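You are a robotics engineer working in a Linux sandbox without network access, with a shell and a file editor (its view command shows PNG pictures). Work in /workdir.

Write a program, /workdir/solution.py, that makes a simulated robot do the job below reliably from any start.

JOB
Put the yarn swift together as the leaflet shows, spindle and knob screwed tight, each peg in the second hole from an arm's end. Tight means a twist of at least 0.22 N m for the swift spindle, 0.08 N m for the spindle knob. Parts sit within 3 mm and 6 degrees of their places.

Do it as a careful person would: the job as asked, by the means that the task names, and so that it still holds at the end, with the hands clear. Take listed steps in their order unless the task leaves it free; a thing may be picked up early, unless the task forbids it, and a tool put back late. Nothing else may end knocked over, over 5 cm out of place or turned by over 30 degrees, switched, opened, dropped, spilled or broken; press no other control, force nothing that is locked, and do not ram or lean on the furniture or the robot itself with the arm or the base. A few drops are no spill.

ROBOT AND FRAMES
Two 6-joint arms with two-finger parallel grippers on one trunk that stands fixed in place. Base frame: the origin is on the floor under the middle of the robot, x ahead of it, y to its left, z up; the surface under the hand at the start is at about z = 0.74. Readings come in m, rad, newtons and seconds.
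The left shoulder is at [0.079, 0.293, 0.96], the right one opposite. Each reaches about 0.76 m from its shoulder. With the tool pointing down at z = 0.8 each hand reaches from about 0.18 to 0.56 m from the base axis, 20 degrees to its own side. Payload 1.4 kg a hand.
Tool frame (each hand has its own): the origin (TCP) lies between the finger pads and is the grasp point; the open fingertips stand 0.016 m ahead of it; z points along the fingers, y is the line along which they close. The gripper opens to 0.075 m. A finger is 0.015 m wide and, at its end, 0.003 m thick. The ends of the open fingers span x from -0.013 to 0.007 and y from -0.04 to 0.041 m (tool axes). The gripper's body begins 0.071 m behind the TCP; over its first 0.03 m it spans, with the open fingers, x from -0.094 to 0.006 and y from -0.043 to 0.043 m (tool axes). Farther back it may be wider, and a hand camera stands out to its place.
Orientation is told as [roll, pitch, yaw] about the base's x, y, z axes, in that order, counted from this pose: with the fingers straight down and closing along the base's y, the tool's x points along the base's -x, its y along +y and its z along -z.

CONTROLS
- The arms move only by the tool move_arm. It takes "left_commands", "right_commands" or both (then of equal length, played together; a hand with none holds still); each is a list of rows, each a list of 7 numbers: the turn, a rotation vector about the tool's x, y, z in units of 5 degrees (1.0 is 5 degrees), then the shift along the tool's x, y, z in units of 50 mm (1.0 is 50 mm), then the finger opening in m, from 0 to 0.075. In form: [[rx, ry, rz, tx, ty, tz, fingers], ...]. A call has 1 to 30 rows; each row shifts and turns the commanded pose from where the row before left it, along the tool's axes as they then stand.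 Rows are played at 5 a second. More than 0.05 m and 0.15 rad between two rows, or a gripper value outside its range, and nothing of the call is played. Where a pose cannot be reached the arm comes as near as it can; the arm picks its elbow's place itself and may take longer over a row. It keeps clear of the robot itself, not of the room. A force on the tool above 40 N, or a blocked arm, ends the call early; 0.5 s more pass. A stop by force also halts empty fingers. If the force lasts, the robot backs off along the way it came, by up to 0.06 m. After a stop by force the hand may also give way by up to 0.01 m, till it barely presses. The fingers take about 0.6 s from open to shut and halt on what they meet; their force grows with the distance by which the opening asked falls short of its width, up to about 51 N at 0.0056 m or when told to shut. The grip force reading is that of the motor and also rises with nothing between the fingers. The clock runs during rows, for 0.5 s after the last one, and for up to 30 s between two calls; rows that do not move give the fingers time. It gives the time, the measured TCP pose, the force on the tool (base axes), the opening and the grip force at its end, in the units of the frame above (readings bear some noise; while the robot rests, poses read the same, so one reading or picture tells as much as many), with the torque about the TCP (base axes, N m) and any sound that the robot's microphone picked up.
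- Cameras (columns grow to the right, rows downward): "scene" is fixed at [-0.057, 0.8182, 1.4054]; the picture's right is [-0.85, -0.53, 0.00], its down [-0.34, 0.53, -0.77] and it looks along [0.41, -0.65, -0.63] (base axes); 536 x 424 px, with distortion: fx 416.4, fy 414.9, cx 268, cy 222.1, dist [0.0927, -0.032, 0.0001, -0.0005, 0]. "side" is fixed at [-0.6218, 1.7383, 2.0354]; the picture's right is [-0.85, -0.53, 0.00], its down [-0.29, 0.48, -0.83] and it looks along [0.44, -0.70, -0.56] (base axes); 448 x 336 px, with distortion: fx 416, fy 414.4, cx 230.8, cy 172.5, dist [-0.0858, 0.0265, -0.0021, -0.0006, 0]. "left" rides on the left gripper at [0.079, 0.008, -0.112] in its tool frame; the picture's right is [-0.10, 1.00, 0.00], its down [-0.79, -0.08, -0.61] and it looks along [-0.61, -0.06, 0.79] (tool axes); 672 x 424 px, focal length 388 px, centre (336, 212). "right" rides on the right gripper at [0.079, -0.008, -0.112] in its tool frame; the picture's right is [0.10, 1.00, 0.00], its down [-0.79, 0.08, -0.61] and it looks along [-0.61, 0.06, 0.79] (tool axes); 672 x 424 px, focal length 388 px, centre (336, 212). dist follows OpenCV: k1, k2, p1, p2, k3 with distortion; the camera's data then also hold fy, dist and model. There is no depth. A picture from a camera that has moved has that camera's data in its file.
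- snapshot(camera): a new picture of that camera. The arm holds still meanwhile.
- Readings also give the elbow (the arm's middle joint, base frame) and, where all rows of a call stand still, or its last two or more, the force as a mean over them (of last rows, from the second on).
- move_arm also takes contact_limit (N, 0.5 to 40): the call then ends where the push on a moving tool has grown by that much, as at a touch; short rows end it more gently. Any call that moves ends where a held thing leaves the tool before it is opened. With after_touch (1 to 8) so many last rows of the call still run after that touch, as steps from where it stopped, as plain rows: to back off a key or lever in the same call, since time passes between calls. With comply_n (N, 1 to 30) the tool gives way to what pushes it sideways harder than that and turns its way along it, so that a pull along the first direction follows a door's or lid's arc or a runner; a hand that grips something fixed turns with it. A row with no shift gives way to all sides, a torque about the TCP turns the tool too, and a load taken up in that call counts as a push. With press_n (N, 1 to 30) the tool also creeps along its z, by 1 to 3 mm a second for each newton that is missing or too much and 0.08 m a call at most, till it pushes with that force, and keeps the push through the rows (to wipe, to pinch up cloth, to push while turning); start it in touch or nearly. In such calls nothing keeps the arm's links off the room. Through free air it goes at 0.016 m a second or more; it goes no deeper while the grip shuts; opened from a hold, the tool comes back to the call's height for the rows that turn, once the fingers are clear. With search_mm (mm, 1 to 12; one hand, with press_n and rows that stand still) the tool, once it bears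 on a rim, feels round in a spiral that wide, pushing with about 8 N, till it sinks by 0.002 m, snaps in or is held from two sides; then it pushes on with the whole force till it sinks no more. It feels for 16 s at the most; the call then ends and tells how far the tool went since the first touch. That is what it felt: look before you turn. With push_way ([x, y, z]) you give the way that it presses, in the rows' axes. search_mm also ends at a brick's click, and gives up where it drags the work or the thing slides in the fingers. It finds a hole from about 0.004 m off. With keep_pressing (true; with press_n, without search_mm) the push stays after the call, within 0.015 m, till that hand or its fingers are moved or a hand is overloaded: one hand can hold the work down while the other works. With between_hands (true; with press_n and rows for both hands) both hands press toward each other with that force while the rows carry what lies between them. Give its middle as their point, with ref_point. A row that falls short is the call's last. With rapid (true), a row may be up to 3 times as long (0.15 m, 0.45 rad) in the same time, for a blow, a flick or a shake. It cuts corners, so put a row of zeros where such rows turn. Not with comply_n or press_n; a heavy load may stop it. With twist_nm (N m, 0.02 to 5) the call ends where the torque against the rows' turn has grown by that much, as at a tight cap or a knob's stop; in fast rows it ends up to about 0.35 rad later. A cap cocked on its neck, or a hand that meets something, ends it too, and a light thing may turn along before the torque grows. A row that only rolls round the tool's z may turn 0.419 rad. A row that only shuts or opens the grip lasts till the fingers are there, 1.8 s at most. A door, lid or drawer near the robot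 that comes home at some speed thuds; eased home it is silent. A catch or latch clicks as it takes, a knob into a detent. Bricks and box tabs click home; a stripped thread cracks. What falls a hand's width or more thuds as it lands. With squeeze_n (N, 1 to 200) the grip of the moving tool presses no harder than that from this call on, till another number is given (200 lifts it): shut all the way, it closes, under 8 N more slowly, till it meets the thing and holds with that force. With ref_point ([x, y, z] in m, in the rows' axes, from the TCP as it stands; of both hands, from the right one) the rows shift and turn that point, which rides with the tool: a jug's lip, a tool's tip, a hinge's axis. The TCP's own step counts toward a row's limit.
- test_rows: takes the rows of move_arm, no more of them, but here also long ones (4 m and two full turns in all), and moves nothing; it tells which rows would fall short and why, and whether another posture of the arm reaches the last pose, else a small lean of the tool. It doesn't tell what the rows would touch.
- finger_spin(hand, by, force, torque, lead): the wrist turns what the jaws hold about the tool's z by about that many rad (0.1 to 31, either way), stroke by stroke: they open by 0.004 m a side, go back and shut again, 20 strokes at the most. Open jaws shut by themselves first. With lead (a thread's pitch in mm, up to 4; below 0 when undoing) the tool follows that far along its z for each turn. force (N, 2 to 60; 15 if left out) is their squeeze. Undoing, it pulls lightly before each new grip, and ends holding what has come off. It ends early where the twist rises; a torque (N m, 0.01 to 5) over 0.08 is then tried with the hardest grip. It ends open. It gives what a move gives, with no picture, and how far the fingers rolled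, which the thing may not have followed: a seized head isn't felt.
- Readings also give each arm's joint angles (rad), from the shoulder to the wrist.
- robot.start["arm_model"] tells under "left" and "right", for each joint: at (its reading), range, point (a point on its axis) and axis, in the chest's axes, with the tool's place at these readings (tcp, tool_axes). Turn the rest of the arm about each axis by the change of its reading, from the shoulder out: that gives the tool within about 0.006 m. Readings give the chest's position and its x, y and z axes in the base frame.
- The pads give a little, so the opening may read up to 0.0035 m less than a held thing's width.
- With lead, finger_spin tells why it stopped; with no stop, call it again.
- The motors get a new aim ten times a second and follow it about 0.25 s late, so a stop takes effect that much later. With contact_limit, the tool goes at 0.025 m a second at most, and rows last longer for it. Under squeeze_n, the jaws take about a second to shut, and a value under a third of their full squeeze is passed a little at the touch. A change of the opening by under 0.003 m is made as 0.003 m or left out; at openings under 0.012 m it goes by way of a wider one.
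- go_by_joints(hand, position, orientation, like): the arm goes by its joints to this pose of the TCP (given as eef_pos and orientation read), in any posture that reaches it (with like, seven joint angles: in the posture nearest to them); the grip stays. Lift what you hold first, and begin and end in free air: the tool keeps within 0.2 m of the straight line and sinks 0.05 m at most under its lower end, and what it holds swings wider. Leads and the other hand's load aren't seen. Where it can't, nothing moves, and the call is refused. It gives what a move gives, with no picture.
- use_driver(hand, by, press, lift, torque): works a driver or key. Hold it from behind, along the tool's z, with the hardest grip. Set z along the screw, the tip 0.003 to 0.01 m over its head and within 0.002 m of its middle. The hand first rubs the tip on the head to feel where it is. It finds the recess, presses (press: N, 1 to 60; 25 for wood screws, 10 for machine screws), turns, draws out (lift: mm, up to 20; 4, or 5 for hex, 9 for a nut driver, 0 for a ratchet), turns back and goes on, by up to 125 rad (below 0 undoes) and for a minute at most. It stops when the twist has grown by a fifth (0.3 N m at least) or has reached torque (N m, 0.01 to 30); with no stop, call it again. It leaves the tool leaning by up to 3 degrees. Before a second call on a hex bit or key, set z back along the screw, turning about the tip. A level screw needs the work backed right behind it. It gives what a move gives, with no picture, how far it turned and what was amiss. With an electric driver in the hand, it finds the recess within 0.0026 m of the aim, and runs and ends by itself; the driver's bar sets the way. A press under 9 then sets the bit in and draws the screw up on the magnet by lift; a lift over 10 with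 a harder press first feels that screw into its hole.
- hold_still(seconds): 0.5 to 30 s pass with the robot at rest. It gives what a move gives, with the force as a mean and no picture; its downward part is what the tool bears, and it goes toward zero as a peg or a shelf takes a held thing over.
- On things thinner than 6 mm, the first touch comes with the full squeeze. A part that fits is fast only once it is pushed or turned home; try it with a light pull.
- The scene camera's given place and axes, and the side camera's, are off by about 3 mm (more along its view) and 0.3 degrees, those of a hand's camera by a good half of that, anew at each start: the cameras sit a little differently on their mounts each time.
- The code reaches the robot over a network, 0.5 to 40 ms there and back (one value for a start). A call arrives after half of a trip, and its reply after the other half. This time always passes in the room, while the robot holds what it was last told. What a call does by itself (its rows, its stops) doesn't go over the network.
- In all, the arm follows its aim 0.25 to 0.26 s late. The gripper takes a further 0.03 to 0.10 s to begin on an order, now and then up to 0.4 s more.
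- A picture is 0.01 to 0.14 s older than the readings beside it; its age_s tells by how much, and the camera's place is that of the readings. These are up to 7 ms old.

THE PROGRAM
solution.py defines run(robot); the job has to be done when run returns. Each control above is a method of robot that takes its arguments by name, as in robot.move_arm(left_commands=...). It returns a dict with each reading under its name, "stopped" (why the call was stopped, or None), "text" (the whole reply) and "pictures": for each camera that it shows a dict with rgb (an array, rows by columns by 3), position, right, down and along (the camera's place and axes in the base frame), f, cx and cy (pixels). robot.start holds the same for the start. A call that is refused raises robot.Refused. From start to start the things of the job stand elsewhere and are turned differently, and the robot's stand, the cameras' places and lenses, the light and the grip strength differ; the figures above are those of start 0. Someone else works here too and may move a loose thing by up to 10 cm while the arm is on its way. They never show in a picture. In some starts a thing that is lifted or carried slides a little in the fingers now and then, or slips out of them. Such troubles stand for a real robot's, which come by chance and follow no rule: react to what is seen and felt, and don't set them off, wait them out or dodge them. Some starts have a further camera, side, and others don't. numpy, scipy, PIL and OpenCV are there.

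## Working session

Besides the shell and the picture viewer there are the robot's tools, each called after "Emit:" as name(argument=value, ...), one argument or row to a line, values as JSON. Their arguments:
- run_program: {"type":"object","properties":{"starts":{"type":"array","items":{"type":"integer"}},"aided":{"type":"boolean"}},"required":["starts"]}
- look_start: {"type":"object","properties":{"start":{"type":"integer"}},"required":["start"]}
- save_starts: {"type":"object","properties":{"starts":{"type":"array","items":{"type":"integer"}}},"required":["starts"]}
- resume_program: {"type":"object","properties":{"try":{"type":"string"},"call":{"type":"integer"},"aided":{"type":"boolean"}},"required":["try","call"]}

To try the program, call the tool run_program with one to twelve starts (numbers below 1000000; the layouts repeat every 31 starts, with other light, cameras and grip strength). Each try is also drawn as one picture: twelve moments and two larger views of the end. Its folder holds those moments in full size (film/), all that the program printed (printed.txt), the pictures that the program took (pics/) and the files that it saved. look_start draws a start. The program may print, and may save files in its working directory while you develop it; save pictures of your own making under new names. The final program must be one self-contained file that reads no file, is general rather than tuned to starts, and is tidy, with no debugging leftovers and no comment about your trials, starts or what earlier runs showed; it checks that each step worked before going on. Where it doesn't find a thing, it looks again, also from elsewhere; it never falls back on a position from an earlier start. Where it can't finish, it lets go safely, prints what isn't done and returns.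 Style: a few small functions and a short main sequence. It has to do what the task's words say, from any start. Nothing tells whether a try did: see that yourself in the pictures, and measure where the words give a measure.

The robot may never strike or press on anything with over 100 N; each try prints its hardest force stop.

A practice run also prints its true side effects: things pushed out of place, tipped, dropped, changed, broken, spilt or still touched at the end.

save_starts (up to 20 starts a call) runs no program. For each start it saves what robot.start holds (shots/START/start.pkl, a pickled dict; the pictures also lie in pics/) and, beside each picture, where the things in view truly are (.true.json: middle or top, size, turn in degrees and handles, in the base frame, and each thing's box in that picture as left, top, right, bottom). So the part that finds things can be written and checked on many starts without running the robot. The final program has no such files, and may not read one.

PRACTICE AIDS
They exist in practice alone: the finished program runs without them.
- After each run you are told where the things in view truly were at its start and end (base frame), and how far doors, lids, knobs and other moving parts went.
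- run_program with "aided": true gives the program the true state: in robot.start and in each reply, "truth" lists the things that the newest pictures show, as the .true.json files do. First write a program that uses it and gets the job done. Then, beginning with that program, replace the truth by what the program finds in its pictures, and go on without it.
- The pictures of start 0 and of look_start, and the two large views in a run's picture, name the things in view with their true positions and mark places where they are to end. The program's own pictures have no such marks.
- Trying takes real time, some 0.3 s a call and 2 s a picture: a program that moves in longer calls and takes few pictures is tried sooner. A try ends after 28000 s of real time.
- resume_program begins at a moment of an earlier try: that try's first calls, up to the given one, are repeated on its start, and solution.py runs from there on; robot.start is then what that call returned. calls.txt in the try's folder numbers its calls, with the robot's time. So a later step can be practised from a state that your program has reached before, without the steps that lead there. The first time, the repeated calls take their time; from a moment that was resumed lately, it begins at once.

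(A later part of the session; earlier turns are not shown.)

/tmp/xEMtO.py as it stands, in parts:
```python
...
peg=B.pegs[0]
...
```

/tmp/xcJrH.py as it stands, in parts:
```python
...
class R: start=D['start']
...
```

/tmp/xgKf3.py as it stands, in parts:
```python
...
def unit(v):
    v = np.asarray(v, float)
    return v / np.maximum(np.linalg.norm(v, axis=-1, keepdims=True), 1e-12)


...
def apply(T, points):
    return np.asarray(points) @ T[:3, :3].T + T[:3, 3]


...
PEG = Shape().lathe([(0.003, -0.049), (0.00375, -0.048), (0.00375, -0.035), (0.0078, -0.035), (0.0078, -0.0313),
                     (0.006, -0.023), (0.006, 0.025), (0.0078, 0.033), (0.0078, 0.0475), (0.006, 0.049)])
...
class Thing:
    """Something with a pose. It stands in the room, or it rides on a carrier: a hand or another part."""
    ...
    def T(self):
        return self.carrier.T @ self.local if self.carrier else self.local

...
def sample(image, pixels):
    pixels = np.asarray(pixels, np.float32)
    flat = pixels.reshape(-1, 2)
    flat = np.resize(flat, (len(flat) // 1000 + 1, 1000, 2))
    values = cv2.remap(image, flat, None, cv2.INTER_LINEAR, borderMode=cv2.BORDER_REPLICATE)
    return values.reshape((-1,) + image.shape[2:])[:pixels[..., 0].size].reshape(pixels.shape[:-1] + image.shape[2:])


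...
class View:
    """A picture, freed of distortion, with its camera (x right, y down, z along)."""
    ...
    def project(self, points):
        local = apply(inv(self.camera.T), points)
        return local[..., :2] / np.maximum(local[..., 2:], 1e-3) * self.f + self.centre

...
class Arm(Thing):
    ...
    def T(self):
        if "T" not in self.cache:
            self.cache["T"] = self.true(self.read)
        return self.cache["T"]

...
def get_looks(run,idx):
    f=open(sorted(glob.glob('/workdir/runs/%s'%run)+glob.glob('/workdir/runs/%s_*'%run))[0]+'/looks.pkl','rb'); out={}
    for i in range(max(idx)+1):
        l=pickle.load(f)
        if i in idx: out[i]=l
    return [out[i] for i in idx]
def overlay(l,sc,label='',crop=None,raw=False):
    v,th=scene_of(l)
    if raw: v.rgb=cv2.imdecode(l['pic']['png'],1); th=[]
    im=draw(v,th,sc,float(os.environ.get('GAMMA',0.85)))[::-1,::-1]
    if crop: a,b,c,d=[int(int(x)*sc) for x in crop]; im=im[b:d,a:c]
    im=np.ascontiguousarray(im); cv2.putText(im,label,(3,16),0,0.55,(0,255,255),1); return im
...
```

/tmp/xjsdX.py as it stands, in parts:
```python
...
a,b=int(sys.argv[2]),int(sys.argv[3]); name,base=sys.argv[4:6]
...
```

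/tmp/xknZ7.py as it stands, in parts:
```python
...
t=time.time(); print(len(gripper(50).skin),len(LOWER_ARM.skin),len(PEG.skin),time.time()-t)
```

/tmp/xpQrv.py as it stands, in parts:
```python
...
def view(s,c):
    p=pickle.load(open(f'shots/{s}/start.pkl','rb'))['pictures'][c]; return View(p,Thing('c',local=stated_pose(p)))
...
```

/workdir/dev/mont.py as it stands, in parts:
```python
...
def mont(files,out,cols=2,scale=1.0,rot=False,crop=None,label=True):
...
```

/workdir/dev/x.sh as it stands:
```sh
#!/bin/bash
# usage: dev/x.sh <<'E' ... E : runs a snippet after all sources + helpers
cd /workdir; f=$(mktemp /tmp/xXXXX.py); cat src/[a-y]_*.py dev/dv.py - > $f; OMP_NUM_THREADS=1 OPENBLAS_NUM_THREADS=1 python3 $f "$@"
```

```bash
cd /workdir; cat > /tmp/ten.py <<'E'
def patch_of(view, peg):
    foot = apply(peg.T, -0.035 * Z)
    across = unit(np.cross(foot - view.camera.p, peg.T[:3, 2]))
    down = unit(np.cross(foot - view.camera.p, across))
    along, aside = np.meshgrid(np.arange(-64, 80) / 4000, np.arange(-56, 57) / 4000, indexing="ij")
    return sample(view.rgb, view.project(foot + along[..., None] * down + aside[..., None] * across))
def tenon(view, peg):
    p = patch_of(view, peg); green = p[..., 1]
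    dark, light = np.median(green[24:64, 44:69]), np.percentile(green[64:], 60)
    _, labels = cv2.connectedComponents((green < 0.55 * dark + 0.45 * light).astype(np.uint8))
    lab = np.bincount(labels[24:64, 44:69].ravel(), minlength=2)[1:].argmax() + 1
    widths = (labels == lab).sum(1) / 4
    w = np.flatnonzero(widths > 12)
    return ((widths[w[-1]:] > 3).sum() / 4 if len(w) else -1), p, labels == lab, dark, light
def vw(d):
    return View(dict(d['pic'],rgb=cv2.imdecode(d['pic']['png'],1)),Thing('c')), Thing('peg',PEG,d['peg'])
E
dev/x.sh <<'E'
exec(open('/tmp/ten.py').read())
D=pickle.load(open('/tmp/pegdata.pkl','rb'))
import collections
G=collections.defaultdict(list)
for d in D:
    v,p=vw(d); t=tenon(v,p); d['v']=t[0]
    tip=unit(apply(p.T,-0.049*Z)); d['th']=np.degrees(np.arccos(abs(tip@p.T[:3,2])))
    G[d['run'],d['tag'][0]].append(d)
for k,g in G.items():
    s=[]
    for d in g:
        w=d['tag'][1].replace('[',' ').replace(']',' ').split()
        s.append('%s%s:%.1f'%({'hover':'','then':'p','home':'H','top':'t'}[w[0]],'' if w[0] in('hover','top') else '%.0f'%float(w[3]),d['v']))
    if k[0][:3]!='041' or len(g)>9: print(k[0].replace('_start',':'),g[0]['i'],'%.0f°'%g[0]['th'],' '.join(s).replace(' :',' '))
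E
```

```text
041:376 206 67° :10.0 12.8 p0:13.5 t:16.2 p-0:1.2 t:3.2 p0:13.5 t:14.8 p-0:1.0 t:1.0 p-0:1.8 t:1.8 p-0:1.2 t:1.2 p0:1.5 t:3.5 p0:3.5 t:3.5 p1:13.5 t:2.0 p1:1.8 t:1.2 p1:1.0 t:1.0 p1:1.5 t:1.0 p1:13.8 t:2.8 p1:13.5 t:15.5
041:376 236 66° :12.0 3.2 p0:1.0 t:13.0 p0:1.8 t:13.0 p1:13.5 t:1.2 p0:1.0 t:0.8 p1:13.8 t:2.8 p0:13.5 t:1.2 p0:1.5 t:1.0 p0:1.2 t:1.0 p0:1.8 t:1.0 p0:13.5 t:1.5 p0:13.5 t:16.5 p0:13.5 t:15.8 p0:13.5 t:1.5 p0:1.0 t:0.8
041:376 266 66° :12.5 1.2 p-0:2.5 t:13.0 p-0:14.0 t:16.2 p0:2.0 t:12.8 p-0:14.0 t:1.5 p0:14.0 t:1.8 p-0:14.0 t:17.0 p-0:14.2 t:12.5 p-0:14.0 t:1.2 p0:14.0 t:0.5 p-0:14.0 t:13.0 p-0:13.8 t:12.8 p-0:14.0 t:0.5 p0:14.5 t:0.5 p0:13.8 t:12.8
041:378 136 51° :9.5 10.0 p0:10.0 t:10.5 p-0:10.8 t:11.5 p0:10.8 t:11.5 p-12:1.8 H-14:1.8
041:380 132 52° :9.8 15.8 p0:6.8 t:12.0 p-2:6.5 t:6.8 p-0:5.2 t:6.5 p-14:1.5 H-15:1.5
041:386 162 51° :10.2 12.8 p1:4.5 t:14.0 p1:4.2 t:14.8 p1:4.5 t:12.2 p1:4.5 t:12.5 p0:4.5 t:13.2 p0:4.8 t:15.5 p0:4.5 t:14.0 p0:5.2 t:15.2 p-1:5.2 t:12.2 p0:4.8 t:13.0 p0:5.0 t:11.0 p-14:2.0 H-14:1.5
041:399 119 52° :9.8 0.8 p4:1.2 t:10.0 p1:1.2 t:10.0 p0:3.8 t:13.8 p-0:2.2 t:10.0 p-0:1.5 t:10.2 p-0:2.2 t:10.0 p-0:1.8 t:10.0 p-0:2.5 t:10.0 p-0:2.0 t:10.0 p-0:2.0 t:10.2 p-0:2.2 t:10.0 p-0:2.2 t:10.2 p-0:2.8 t:10.0 p-0:2.2 t:10.2
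041:399 149 54° :9.0 13.8 p-2:10.2 H-2:10.2 t:14.2 p-1:10.0 t:10.8 p0:10.2 t:12.8 p-5:4.0 H-14:1.0
041:399 174 65° :12.0 17.0 p1:14.5 t:15.0 p0:14.2 t:1.5 p0:14.2 t:2.5 p0:14.2 t:1.5 p-13:1.5 H-13:1.2
042:364 113 53° :9.8 3.2 p-9:2.0 H-9:1.8 H-12:1.0
042:364 122 51° :8.5 9.5 p2:1.2 t:7.2 p-11:1.5 H-12:1.0
042:364 132 52° :5.8 10.0 p-1:3.2 t:12.8 p-0:1.5 t:9.8 p0:1.5 t:14.8 p0:1.2 t:14.5 p0:1.5 t:9.8 p-14:1.5 H-14:1.8
042:364 150 52° :9.8 9.8 p1:3.0 t:9.2 p-9:2.5 H-15:2.8
042:376 117 33° :11.5 9.5 p-13:2.2 H-14:2.2
042:376 125 59° :12.0 15.2 p0:12.0 t:11.0 p0:11.8 t:11.5 p0:12.5 t:11.0 p0:12.5 t:11.0 p-13:2.8 H-13:2.0
042:376 141 67° :1.2 13.0 p-10:1.0 t:12.5 p2:14.2 t:1.5 p-12:1.0 H-12:1.0
042:376 153 66° :12.5 12.2 p-12:1.0 H-12:1.0
042:396 139 52° :9.5 9.8 p-8:2.0 H-11:1.8
042:396 147 51° :9.2 14.5 p-1:1.0 t:9.2 p1:11.8 t:9.2 p1:12.2 t:9.2 p-12:1.0 H-12:1.0
042:396 161 52° :9.2 9.2 p-11:1.2 H-13:1.2
042:396 169 58° :11.0 11.0 p0:2.8 t:11.0 p-10:0.8 H-14:1.8
042:404 118 31° :5.5 8.5 p-12:2.5 H-12:2.5
042:404 126 51° :9.5 14.5 p1:8.5 t:10.0 p0:9.2 t:9.8 p-13:1.5 H-13:1.2
042:404 138 68° :6.5 11.2 p-13:1.0 H-12:1.2
042:404 149 51° :9.8 13.5 p3:11.2 t:9.5 p-0:10.2 t:9.5 p-0:10.2 t:9.8 p0:4.8 t:9.8 p-0:6.8 t:9.8 p-1:6.5 t:9.8 p-0:6.5 t:9.5 p-7:2.0 H-13:0.8
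042:405 127 32° :5.8 11.0 p-9:2.5 H-13:2.5
042:405 135 52° :9.8 13.2 p-3:2.0 H-13:2.0
042:405 143 51° :10.0 10.0 p1:7.8 t:10.2 p-16:2.0 H-12:2.0
042:405 153 52° :9.5 9.8 p-11:2.5 H-13:1.8
042:406 109 31° :5.2 4.8 p1:4.8 t:5.2 p1:4.0 t:5.2 p-7:2.8 H-13:2.2
042:406 121 51° :9.5 9.0 p2:13.5 t:9.8 p-10:2.8 H-12:1.8
042:406 131 67° :12.2 0.5 p1:1.0 t:12.5 p-10:1.0 H-12:1.0
042:406 147 52° :9.8 13.0 p-12:1.8 H-13:2.0
042:408 150 32° :5.2 10.0 p-10:1.8 H-13:2.5
042:408 158 31° :11.0 1.8 p-8:2.2 H-11:2.0
042:408 166 52° :7.2 9.8 p-7:1.2 H-8:2.0 H-9:2.2 H-12:1.8
042:408 176 51° :9.5 9.5 p-10:2.2 H-12:2.0
042:410 113 31° :2.8 2.8 p0:3.5 t:5.5 p0:3.2 t:5.5 p0:3.0 t:5.5 p-9:2.2 H-12:2.2
042:410 127 31° :5.5 8.5 p-12:2.2 H-13:2.8
042:410 135 65° :12.2 1.5 p-12:1.8 H-13:1.8
042:410 143 65° :12.0 12.2 p-6:1.5 H-12:1.2
042:412 129 52° :9.8 5.2 p-10:1.5 H-11:1.5
042:412 137 51° :9.5 6.2 p-9:1.2 H-13:1.5
042:412 145 51° :9.2 9.5 p-11:1.2 H-13:0.8
042:412 153 51° :9.8 9.8 p-1:4.0 t:9.5 p-6:3.2 H-12:1.8
042:414 110 31° :4.2 5.5 p-10:2.8 H-12:2.2
042:414 118 32° :5.8 5.5 p-7:3.0 H-9:2.8 H-12:2.5
042:414 127 58° :10.8 1.2 p-12:1.5 H-12:1.5
042:414 135 66° :15.8 12.2 p-13:2.5 H-13:1.2
042:415 130 31° :6.0 5.5 p1:2.2 t:5.5 p-6:2.2 H-11:2.5 H-13:2.2
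042:415 141 31° :5.5 5.8 p1:6.5 t:5.2 p0:5.5 t:5.5 p0:7.0 t:5.2 p-10:3.8 H-14:2.5
042:415 155 59° :11.0 11.0 p0:1.0 t:11.0 p0:1.2 t:11.0 p-4:1.8 H-12:1.2
042:415 167 67° :11.5 7.8 p-1:2.0 t:9.8 p0:1.5 t:9.8 p0:1.2 t:9.5 p-10:1.0 H-13:0.8
047:1011 120 51° :9.5 12.8 p-2:6.8 H-8:2.5 H-9:2.2 H-9:2.5 H-11:1.5 H-10:2.0 H-10:1.8 H-10:1.8
047:1011 134 52° :9.8 10.0 p-3:7.0 H-2:10.8 t:9.8 p1:11.2 t:9.8 p-16:1.8 H-16:1.5
047:1011 147 66° :12.2 12.8 p-12:1.5 H-13:1.2
047:1011 158 51° :9.8 15.2 p0:11.2 t:9.8 p-6:10.5 H-6:11.0 H1:3.0 t:9.5 p-9:1.8 H-15:1.2
047:1018 111 33° :5.8 1.8 p-11:2.2 H-14:2.5
047:1018 119 32° :11.0 10.0 p-0:6.5 t:5.8 p0:3.5 t:5.8 p-1:4.5 t:5.8 p1:6.8 t:5.8 p0:3.5 t:5.8 p-6:2.5 H-10:2.8 H-14:2.8
047:1018 138 32° :8.8 11.8 p1:6.8 t:5.5 p-0:5.5 t:5.8 p-8:2.8 H-13:2.8
047:1018 150 32° :5.0 10.8 p1:5.0 t:2.8 p0:5.8 t:2.2 p0:5.8 t:2.5 p0:5.0 t:3.0 p-14:2.5 H-14:2.5
```

```bash
cd /workdir; cat > /tmp/ten.py <<'E'
def patch_of(view, peg):
    foot = apply(peg.T, -0.035 * Z)
    across = unit(np.cross(foot - view.camera.p, peg.T[:3, 2]))
    down = unit(np.cross(foot - view.camera.p, across))
    along, aside = np.meshgrid(np.arange(-64, 100) / 4000, np.arange(-56, 57) / 4000, indexing="ij")
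    return sample(view.rgb, view.project(foot + along[..., None] * down + aside[..., None] * across))
def tenon(view, peg):
    p = patch_of(view, peg); green = p[..., 1]
    dark, light = np.median(green[24:64, 44:69]), np.percentile(green[64:], 60)
    _, labels = cv2.connectedComponents((green < 0.55 * dark + 0.45 * light).astype(np.uint8))
    lab = np.bincount(labels[24:64, 44:69].ravel(), minlength=2)[1:].argmax() + 1
    widths = (labels == lab).sum(1) / 4
    foot = 32 + widths[32:72].argmax()
    return (np.maximum.accumulate(widths[foot:] < 11.5) & (widths[foot:] > 3)).sum() / 4, p, labels == lab, dark, light
def vw(d):
    return View(dict(d['pic'],rgb=cv2.imdecode(d['pic']['png'],1)),Thing('c')), Thing('peg',PEG,d['peg'])
E
dev/x.sh <<'E'
exec(open('/tmp/ten.py').read())
D=pickle.load(open('/tmp/pegdata.pkl','rb'))
odd=[];H=[];M=[];Tp=[]
for d in D:
    v,p=vw(d); t=tenon(v,p); d['v']=t[0]
    tip=unit(apply(p.T,-0.049*Z)); d['th']=np.degrees(np.arccos(abs(tip@p.T[:3,2])))
    w=d['tag'][1].replace('[',' ').replace(']',' ').split(); z=float(w[3]) if len(w)>3 else 10
    (H if z<-9 else M if z>-3 else Tp).append((d['th'],d['v']))
    if (z<-8 and t[0]>3) or (z>-3 and t[0]<4.2) or -8<=z<=-3 and d['run'][:3]=='047':
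        im=np.clip(t[1],0,255).astype(np.uint8)[:,:,::-1].copy(); c,_=cv2.findContours(t[2].astype(np.uint8),0,1); cv2.drawContours(im,c,-1,(0,255,0),1)
        cv2.putText(im,'%s:%d'%(d['run'].replace('_start',':')[1:],d['i']),(1,10),0,0.36,(0,255,255),1)
        cv2.putText(im,'z%.0f v%.1f %.0f'%(z,t[0],d['th']),(1,158),0,0.4,(0,0,255),1); odd.append(im)
for n,A in (('in',H),('out',M),('mid',Tp)):
    A=np.array(A)
    for lo,hi in ((0,40),(40,90)): a=A[(A[:,0]>lo)&(A[:,0]<=hi),1]; print(n,lo,len(a),np.percentile(a,[0,2,10,50,90,98,100]))
print(len(odd)); mont(odd[:70],'m.png',14)
E
```

```text
in 0 56 [1.25 1.27 1.75 1.88 2.12 5.22 6.  ]
in 40 126 [0.25 0.38 0.5  1.   1.75 2.25 2.5 ]
out 0 114 [ 1.    1.56  2.75  5.   10.43 11.43 12.  ]
out 40 411 [ 1.75  3.8   9.   11.25 14.5  16.   20.25]
mid 0 15 [1.25 1.32 1.6  2.25 4.3  5.86 6.  ]
mid 40 24 [ 0.5   0.61  1.    1.5   6.67 10.38 10.5 ]
49
```

View /workdir/m.png

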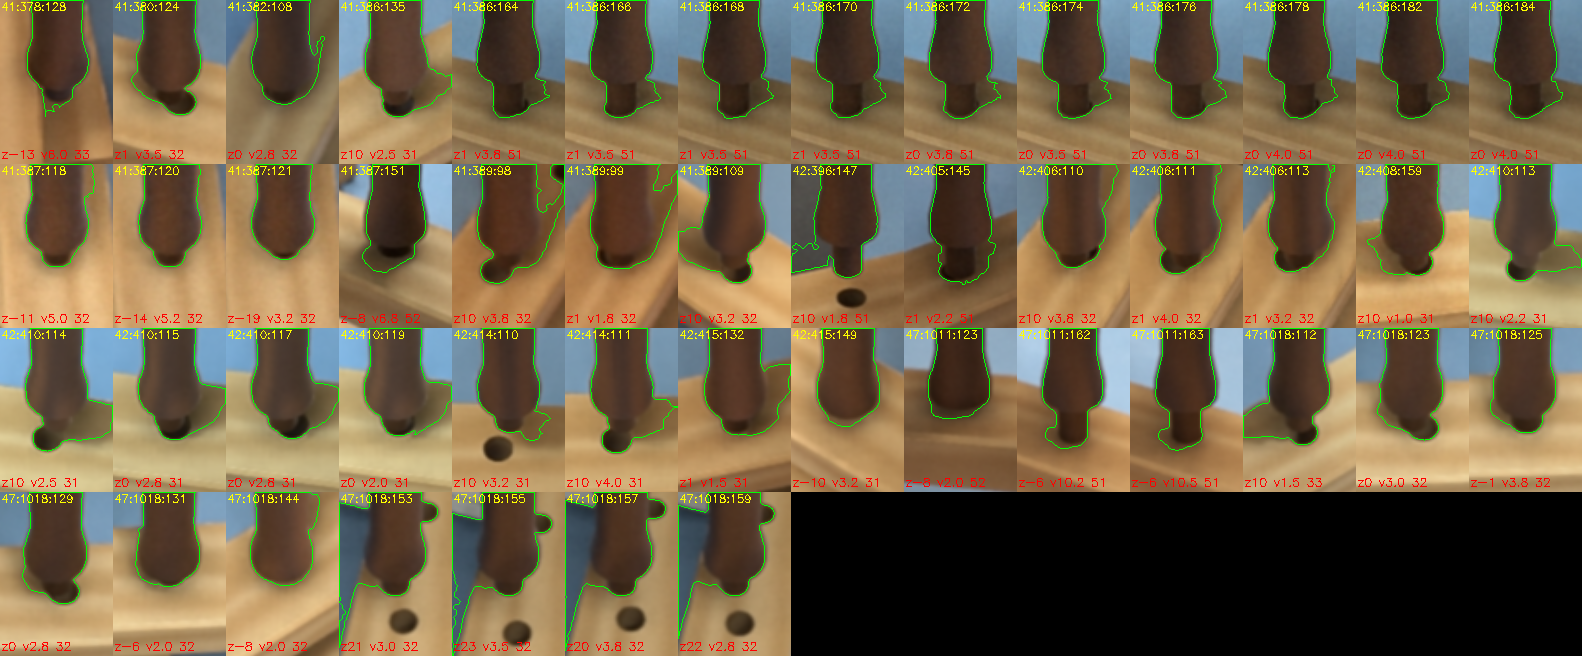

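```bash
cd /workdir; awk '/ look 158 /,/ look 168 /' runs/047_start1011/log.txt | grep -v '^   #' | cut -c1-200; echo; awk '/ look 116 /,/ look 123 /' runs/041_start387/log.txt | grep -v '^   #' | cut -c1-200;  dev/x.sh <<'E'
D=pickle.load(open('/tmp/pegdata.pkl','rb'))
for d in D:
    if d['run']=='047_start1011' and 158<=d['i']<=166 or d['run']=='041_start387' and 116<=d['i']<=121: print(d['i'],d['tag'][1],d['tp']['centre'],d['tp']['tilt'],[(a['tilt'],a['yaw']) for a in d['arms']])
ims=[]
for run,ii in (('047_start1011',[161,162,163,164]),('041_start387',[117,118,120,121])):
    for i,l in zip(ii,get_looks(run,ii)): ims.append(overlay(l,0.8,'%s:%d'%(run,i),(100,130,600,424)))
mont(ims,'m.png',4)
E
```

```text
 look 158 right Uarm(1,1,2|2.4) Larm(-0,-0,-1|1.2) Lfoot! Ufoot block(0,-0,1|0.2) spindle! ring. knob peg peg(0,1,-1|0.3) Lfoot! spindle
 look 159 right Uarm! Larm(-0,-0,-1|0.6) Lfoot! block Ufoot spindle ring. knob peg peg Uarm! Lfoot!
>> peck peg [0. 0.] [-2.2 -2.3 -7.4] [-0.1  0.2 -0.1]
 look 160 right Uarm(-0,-1,1|3.6) Lfoot! Larm Ufoot block spindle ring. knob peg peg. Lfoot!
>>   then [ 1.1 -3.5  0.1]
 look 161 right Uarm(1,1,1|0.9) Larm block(0,-0,1|0.1) Lfoot! Ufoot spindle ring. knob peg peg Lfoot!
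>>   top [ 0.2 -2.6 20.7]
>> peck peg [0. 0.] [-1.6 -1.8 -8.1] [ 0.1 -0.2  0.2]
 look 162 right Uarm! Lfoot! Larm(0,-1,-1|0.9) Ufoot block(-1,-1,-1|0.2) spindle knob ring. peg peg. Uarm! Lfoot!
>>   then [-1.6 -0.4 -6.3]
 look 163 right Uarm! Larm(3,-1,1|1.3) Lfoot! Ufoot block spindle knob ring. peg peg Uarm! Lfoot!
>> home [-2.7  0.5 -6.1] -14.0 -6.1
 look 164 right Uarm(-1,2,-0|3.5) Larm(-0,1,0|0.6) Lfoot! Ufoot! block(-0,2,-1|0.2) spindle knob ring. peg peg Lfoot! Ufoot
>> home [  5.6 -11.    0.8] -14.0 0.8
 look 165 right Larm(1,-1,-0|0.1) Uarm(-0,-0,-0|1.2) block Ufoot Lfoot! spindle! ring. knob peg peg Lfoot! spindle!
>>   top [ 7.6 -8.2 20.4]
>> peck peg [0. 0.] [ 0.   0.1 -9.9] [ 0.   0.1 -0. ]
 look 166 right Uarm(0,-1,-1|1.1) Lfoot(-2,1,-0|0.2) Larm Ufoot block spindle! knob ring. peg peg. spindle
>>   then [-1.1  1.3 -8.6]
 look 167 right Uarm! Lfoot! Larm(1,-0,1|0.2) Ufoot block(0,-0,1|0.1) spindle knob ring. peg peg. Uarm! Lfoot!
>> home [ -1.5   1.9 -15.2] -14.0 -15.2
 look 168 right Uarm(0,1,-0|0.5) Larm block Ufoot Lfoot! peg(-0,-1,2|0.6) spindle! ring. knob peg(-1,-1,1|0.5) Lfoot! spindle!

 look 116 right Larm Ufoot Lfoot Uarm(-1,-0,0|1.7) block peg spindle. ring. knob.
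 look 117 right Larm Ufoot Uarm! Lfoot block peg spindle. ring. knob. Uarm!
>> peck peg [0. 0.] [ -4.4   0.  -10.1] [ 0.2 -0.6  0.2]
 look 118 right Larm Ufoot Lfoot Uarm(-0,-0,1|1.9) block peg spindle. knob ring. peg.
>>   then [ -4.4  -1.1 -11.2]
 look 119 right Larm Ufoot Uarm(-0,-0,0|3.0) Lfoot block peg spindle. knob. ring. peg. peg.
>>   top [-6.  -2.5  0.2]
>> peck peg [0. 0.] [ -2.   -0.8 -12.8] [ 0.3 -0.6 -0. ]
 look 120 right Larm Ufoot Lfoot Uarm(-0,-0,0|1.7) block peg spindle. knob ring. peg.
>>   then [ -1.5  -2.  -13.8]
 look 121 right Larm(2,-0,1|0.4) Ufoot Lfoot Uarm(-0,0,0|1.6) block(1,-0,1|0.1) peg spindle. knob ring. peg.
>> home [ -0.6  -2.  -19.3] -14.0 -19.3
 look 122 right Larm Ufoot Uarm! Lfoot peg! block spindle. ring. knob peg. peg. Uarm! peg!
 look 123 right Uarm(0,-2,1|5.3) Larm Ufoot Lfoot block peg peg(0,-0,-1|0.7) peg spindle. ring. knob
116 hover [0.305, 0.073, 0.885] 1 [(0, -33.0), (180, -123.0)]
117 hover [0.305, 0.074, 0.882] 1 [(0, -33.0), (180, -123.0)]
118 then [ -4.4  -1.1 -11.2] [0.302, 0.07, 0.863] 2 [(0, -33.0), (177, -123.0)]
119 top [-6.  -2.5  0.2] [0.302, 0.069, 0.881] 3 [(0, -33.0), (180, -123.0)]
120 then [ -1.5  -2.  -13.8] [0.305, 0.075, 0.868] 5 [(0, -33.0), (179, -123.0)]
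121 home [ -0.6  -2.  -19.3] -14.0 -19.3 [0.303, 0.077, 0.862] 6 [(0, -33.0), (179, -123.0)]
158 hover [0.345, 0.062, 0.885] 2 [(0, -16.0), (180, 73.0)]
159 hover [0.346, 0.062, 0.878] 2 [(0, -16.0), (180, 73.0)]
160 then [ 1.1 -3.5  0.1] [0.344, 0.06, 0.862] 2 [(1, -17.0), (176, 73.0)]
161 top [ 0.2 -2.6 20.7] [0.344, 0.06, 0.89] 2 [(0, -17.0), (180, 73.0)]
162 then [-1.6 -0.4 -6.3] [0.341, 0.062, 0.862] 1 [(0, -17.0), (176, 73.0)]
163 home [-2.7  0.5 -6.1] -14.0 -6.1 [0.342, 0.062, 0.861] 2 [(1, -16.0), (176, 73.0)]
164 home [  5.6 -11.    0.8] -14.0 0.8 [0.346, 0.055, 0.861] 3 [(1, -18.0), (176, 72.0)]
165 top [ 7.6 -8.2 20.4] [0.347, 0.057, 0.89] 3 [(0, -18.0), (180, 72.0)]
166 then [-1.1  1.3 -8.6] [0.341, 0.064, 0.861] 1 [(0, -18.0), (180, 72.0)]
```

View /workdir/m.png

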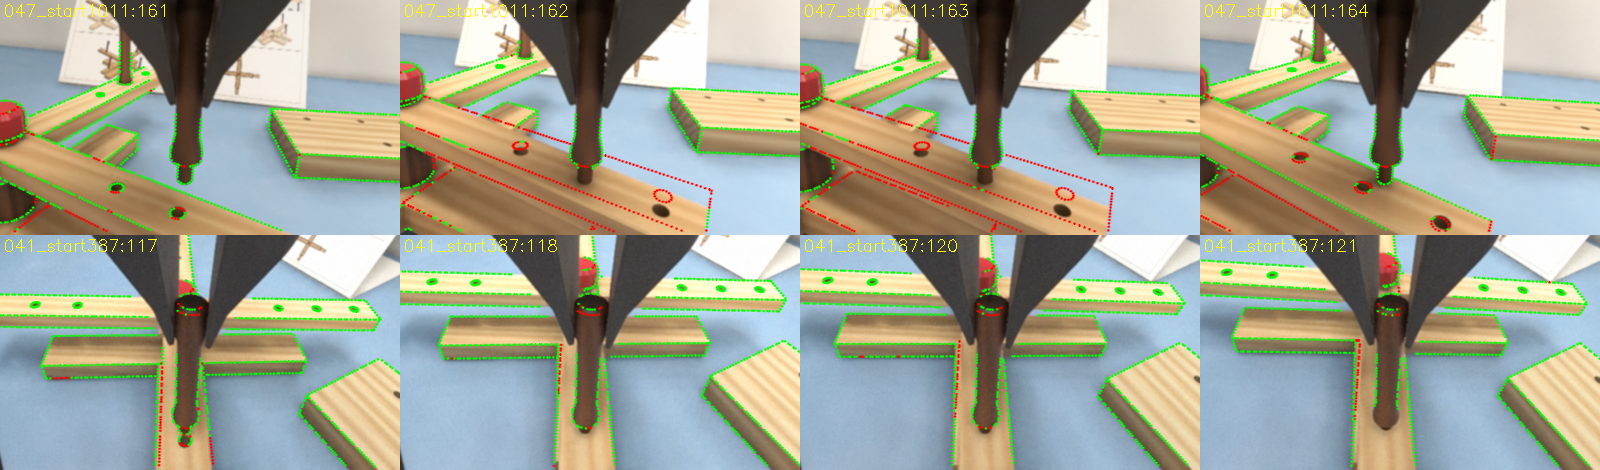

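```bash
cd /workdir; cat > /tmp/ten.py <<'E'
def tenon(view, peg, mode=0):
    foot = apply(peg.T, -0.035 * Z)
    sight = unit(foot - view.camera.p)
    across = unit(np.cross(sight, peg.T[:3, 2]))
    cos = abs(sight @ peg.T[:3, 2]); sin = np.sqrt(1 - cos ** 2)
    along, aside = np.meshgrid(np.arange(-24, 100) / 4000, np.arange(-56, 57) / 4000, indexing="ij")
    p = sample(view.rgb, view.project(foot + along[..., None] * np.cross(sight, across) + aside[..., None] * across))
    ends = []
    for cols in (slice(30, 37), slice(50, 63), slice(76, 83)):
        prof = np.log(p[:, cols, 1].mean(1) + (10, 40, 10, 40)[mode]) if mode < 4 else p[:, cols, 1].mean(1)
        rise = prof[6:] - prof[:-6]
        k = np.argmax(rise > (0.6, 0.6, 0.8, 0.8, 0.6)[mode] * rise.max())
        k += np.argmax(rise[k:k + 8])
        ends.append(k)
    shown = (ends[1] - min(ends[0], ends[2])) / 4 - 2.5 * cos
    return shown / (14 * sin - 4.05 * cos), p, ends
def vw(d):
    return View(dict(d['pic'],rgb=cv2.imdecode(d['pic']['png'],1)),Thing('c')), Thing('peg',PEG,d['peg'])
E
dev/x.sh <<'E'
exec(open('/tmp/ten.py').read())
D=pickle.load(open('/tmp/pegdata.pkl','rb'))
odd=[];R={}
for d in D:
    v,p=vw(d)
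    tip=unit(apply(p.T,-0.049*Z)); th=np.degrees(np.arccos(abs(tip@p.T[:3,2])))
    w=d['tag'][1].replace('[',' ').replace(']',' ').split(); z=float(w[3]) if len(w)>3 else 10
    for mode in range(5):
        t=tenon(v,p,mode)
        if (z<-9 or z>-3) and not (d['run']=='041_start387' and 118<=d['i']<=121): R.setdefault((z<-9,th<40,mode),[]).append(t[0])
    t=tenon(v,p,1)
    if (z<-9 and t[0]>.3) or (z>-3 and t[0]<.55):
        im=np.clip(t[1],0,255).astype(np.uint8)[:,:,::-1].copy()
        for x,k in zip((33,56,79),t[2]): cv2.circle(im,(x,int(k)+3),1,(0,255,0),-1)
        cv2.putText(im,'%s:%d'%(d['run'].replace('_start',':')[1:],d['i']),(1,10),0,0.36,(0,255,255),1)
        cv2.putText(im,'z%.0f v%.1f %.0f'%(z,t[0],th),(1,118),0,0.4,(0,0,255),1); odd.append(im)
for k in sorted(R): print(k,len(R[k]),np.percentile(R[k],[0,1,3,10,50,90,97,99,100]))
print(len(odd)); mont(odd[:70],'m.png',12)
E
```

```text
(False, np.False_, 0) 411 [0.54 0.84 0.85 0.87 0.95 1.23 1.51 1.74 1.9 ]
(False, np.False_, 1) 411 [0.54 0.83 0.85 0.86 0.95 1.23 1.48 1.66 1.9 ]
(False, np.False_, 2) 411 [0.54 0.84 0.85 0.87 0.96 1.45 1.75 1.9  2.06]
(False, np.False_, 3) 411 [0.54 0.83 0.85 0.87 0.96 1.41 1.75 1.9  2.09]
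(False, np.False_, 4) 411 [0.54 0.83 0.84 0.85 0.94 1.23 1.49 1.71 2.05]
(False, np.True_, 0) 113 [0.66 0.66 0.67 0.7  0.79 1.85 2.07 2.08 2.19]
(False, np.True_, 1) 113 [-0.18  0.66  0.67  0.7   0.8   1.87  2.08  2.35  2.42]
(False, np.True_, 2) 113 [-0.4  -0.28  0.23  0.7   0.8   1.99  2.3   2.61  3.53]
(False, np.True_, 3) 113 [-0.34 -0.13  0.44  0.68  0.8   1.97  2.32  2.62  3.53]
(False, np.True_, 4) 113 [-0.18  0.63  0.66  0.69  0.89  1.89  2.18  2.36  2.59]
(True, np.False_, 0) 126 [-0.07 -0.02 -0.02 -0.01  0.01  0.1   0.2   0.26  0.31]
(True, np.False_, 1) 126 [-0.11 -0.09 -0.02 -0.02  0.01  0.12  0.23  0.29  0.31]
(True, np.False_, 2) 126 [-0.11 -0.05 -0.02 -0.01  0.01  0.1   0.2   0.26  0.31]
(True, np.False_, 3) 126 [-1.66 -0.09 -0.02 -0.02  0.01  0.14  0.23  0.29  0.31]
(True, np.False_, 4) 126 [-1.66 -0.1  -0.06 -0.02  0.01  0.15  0.28  0.31  1.98]
(True, np.True_, 0) 53 [-0.02 -0.02 -0.02 -0.01  0.04  0.1   0.15  0.42  0.72]
(True, np.True_, 1) 53 [-0.02 -0.02 -0.02 -0.02  0.04  0.1   0.18  0.45  0.72]
(True, np.True_, 2) 53 [-0.02 -0.02 -0.02 -0.01  0.04  0.1   0.15  0.42  0.72]
(True, np.True_, 3) 53 [-0.02 -0.02 -0.02 -0.02  0.04  0.1   0.18  0.45  0.72]
(True, np.True_, 4) 53 [-0.02 -0.02 -0.02 -0.02 -0.01  0.08  0.29  0.52  0.66]
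8
```

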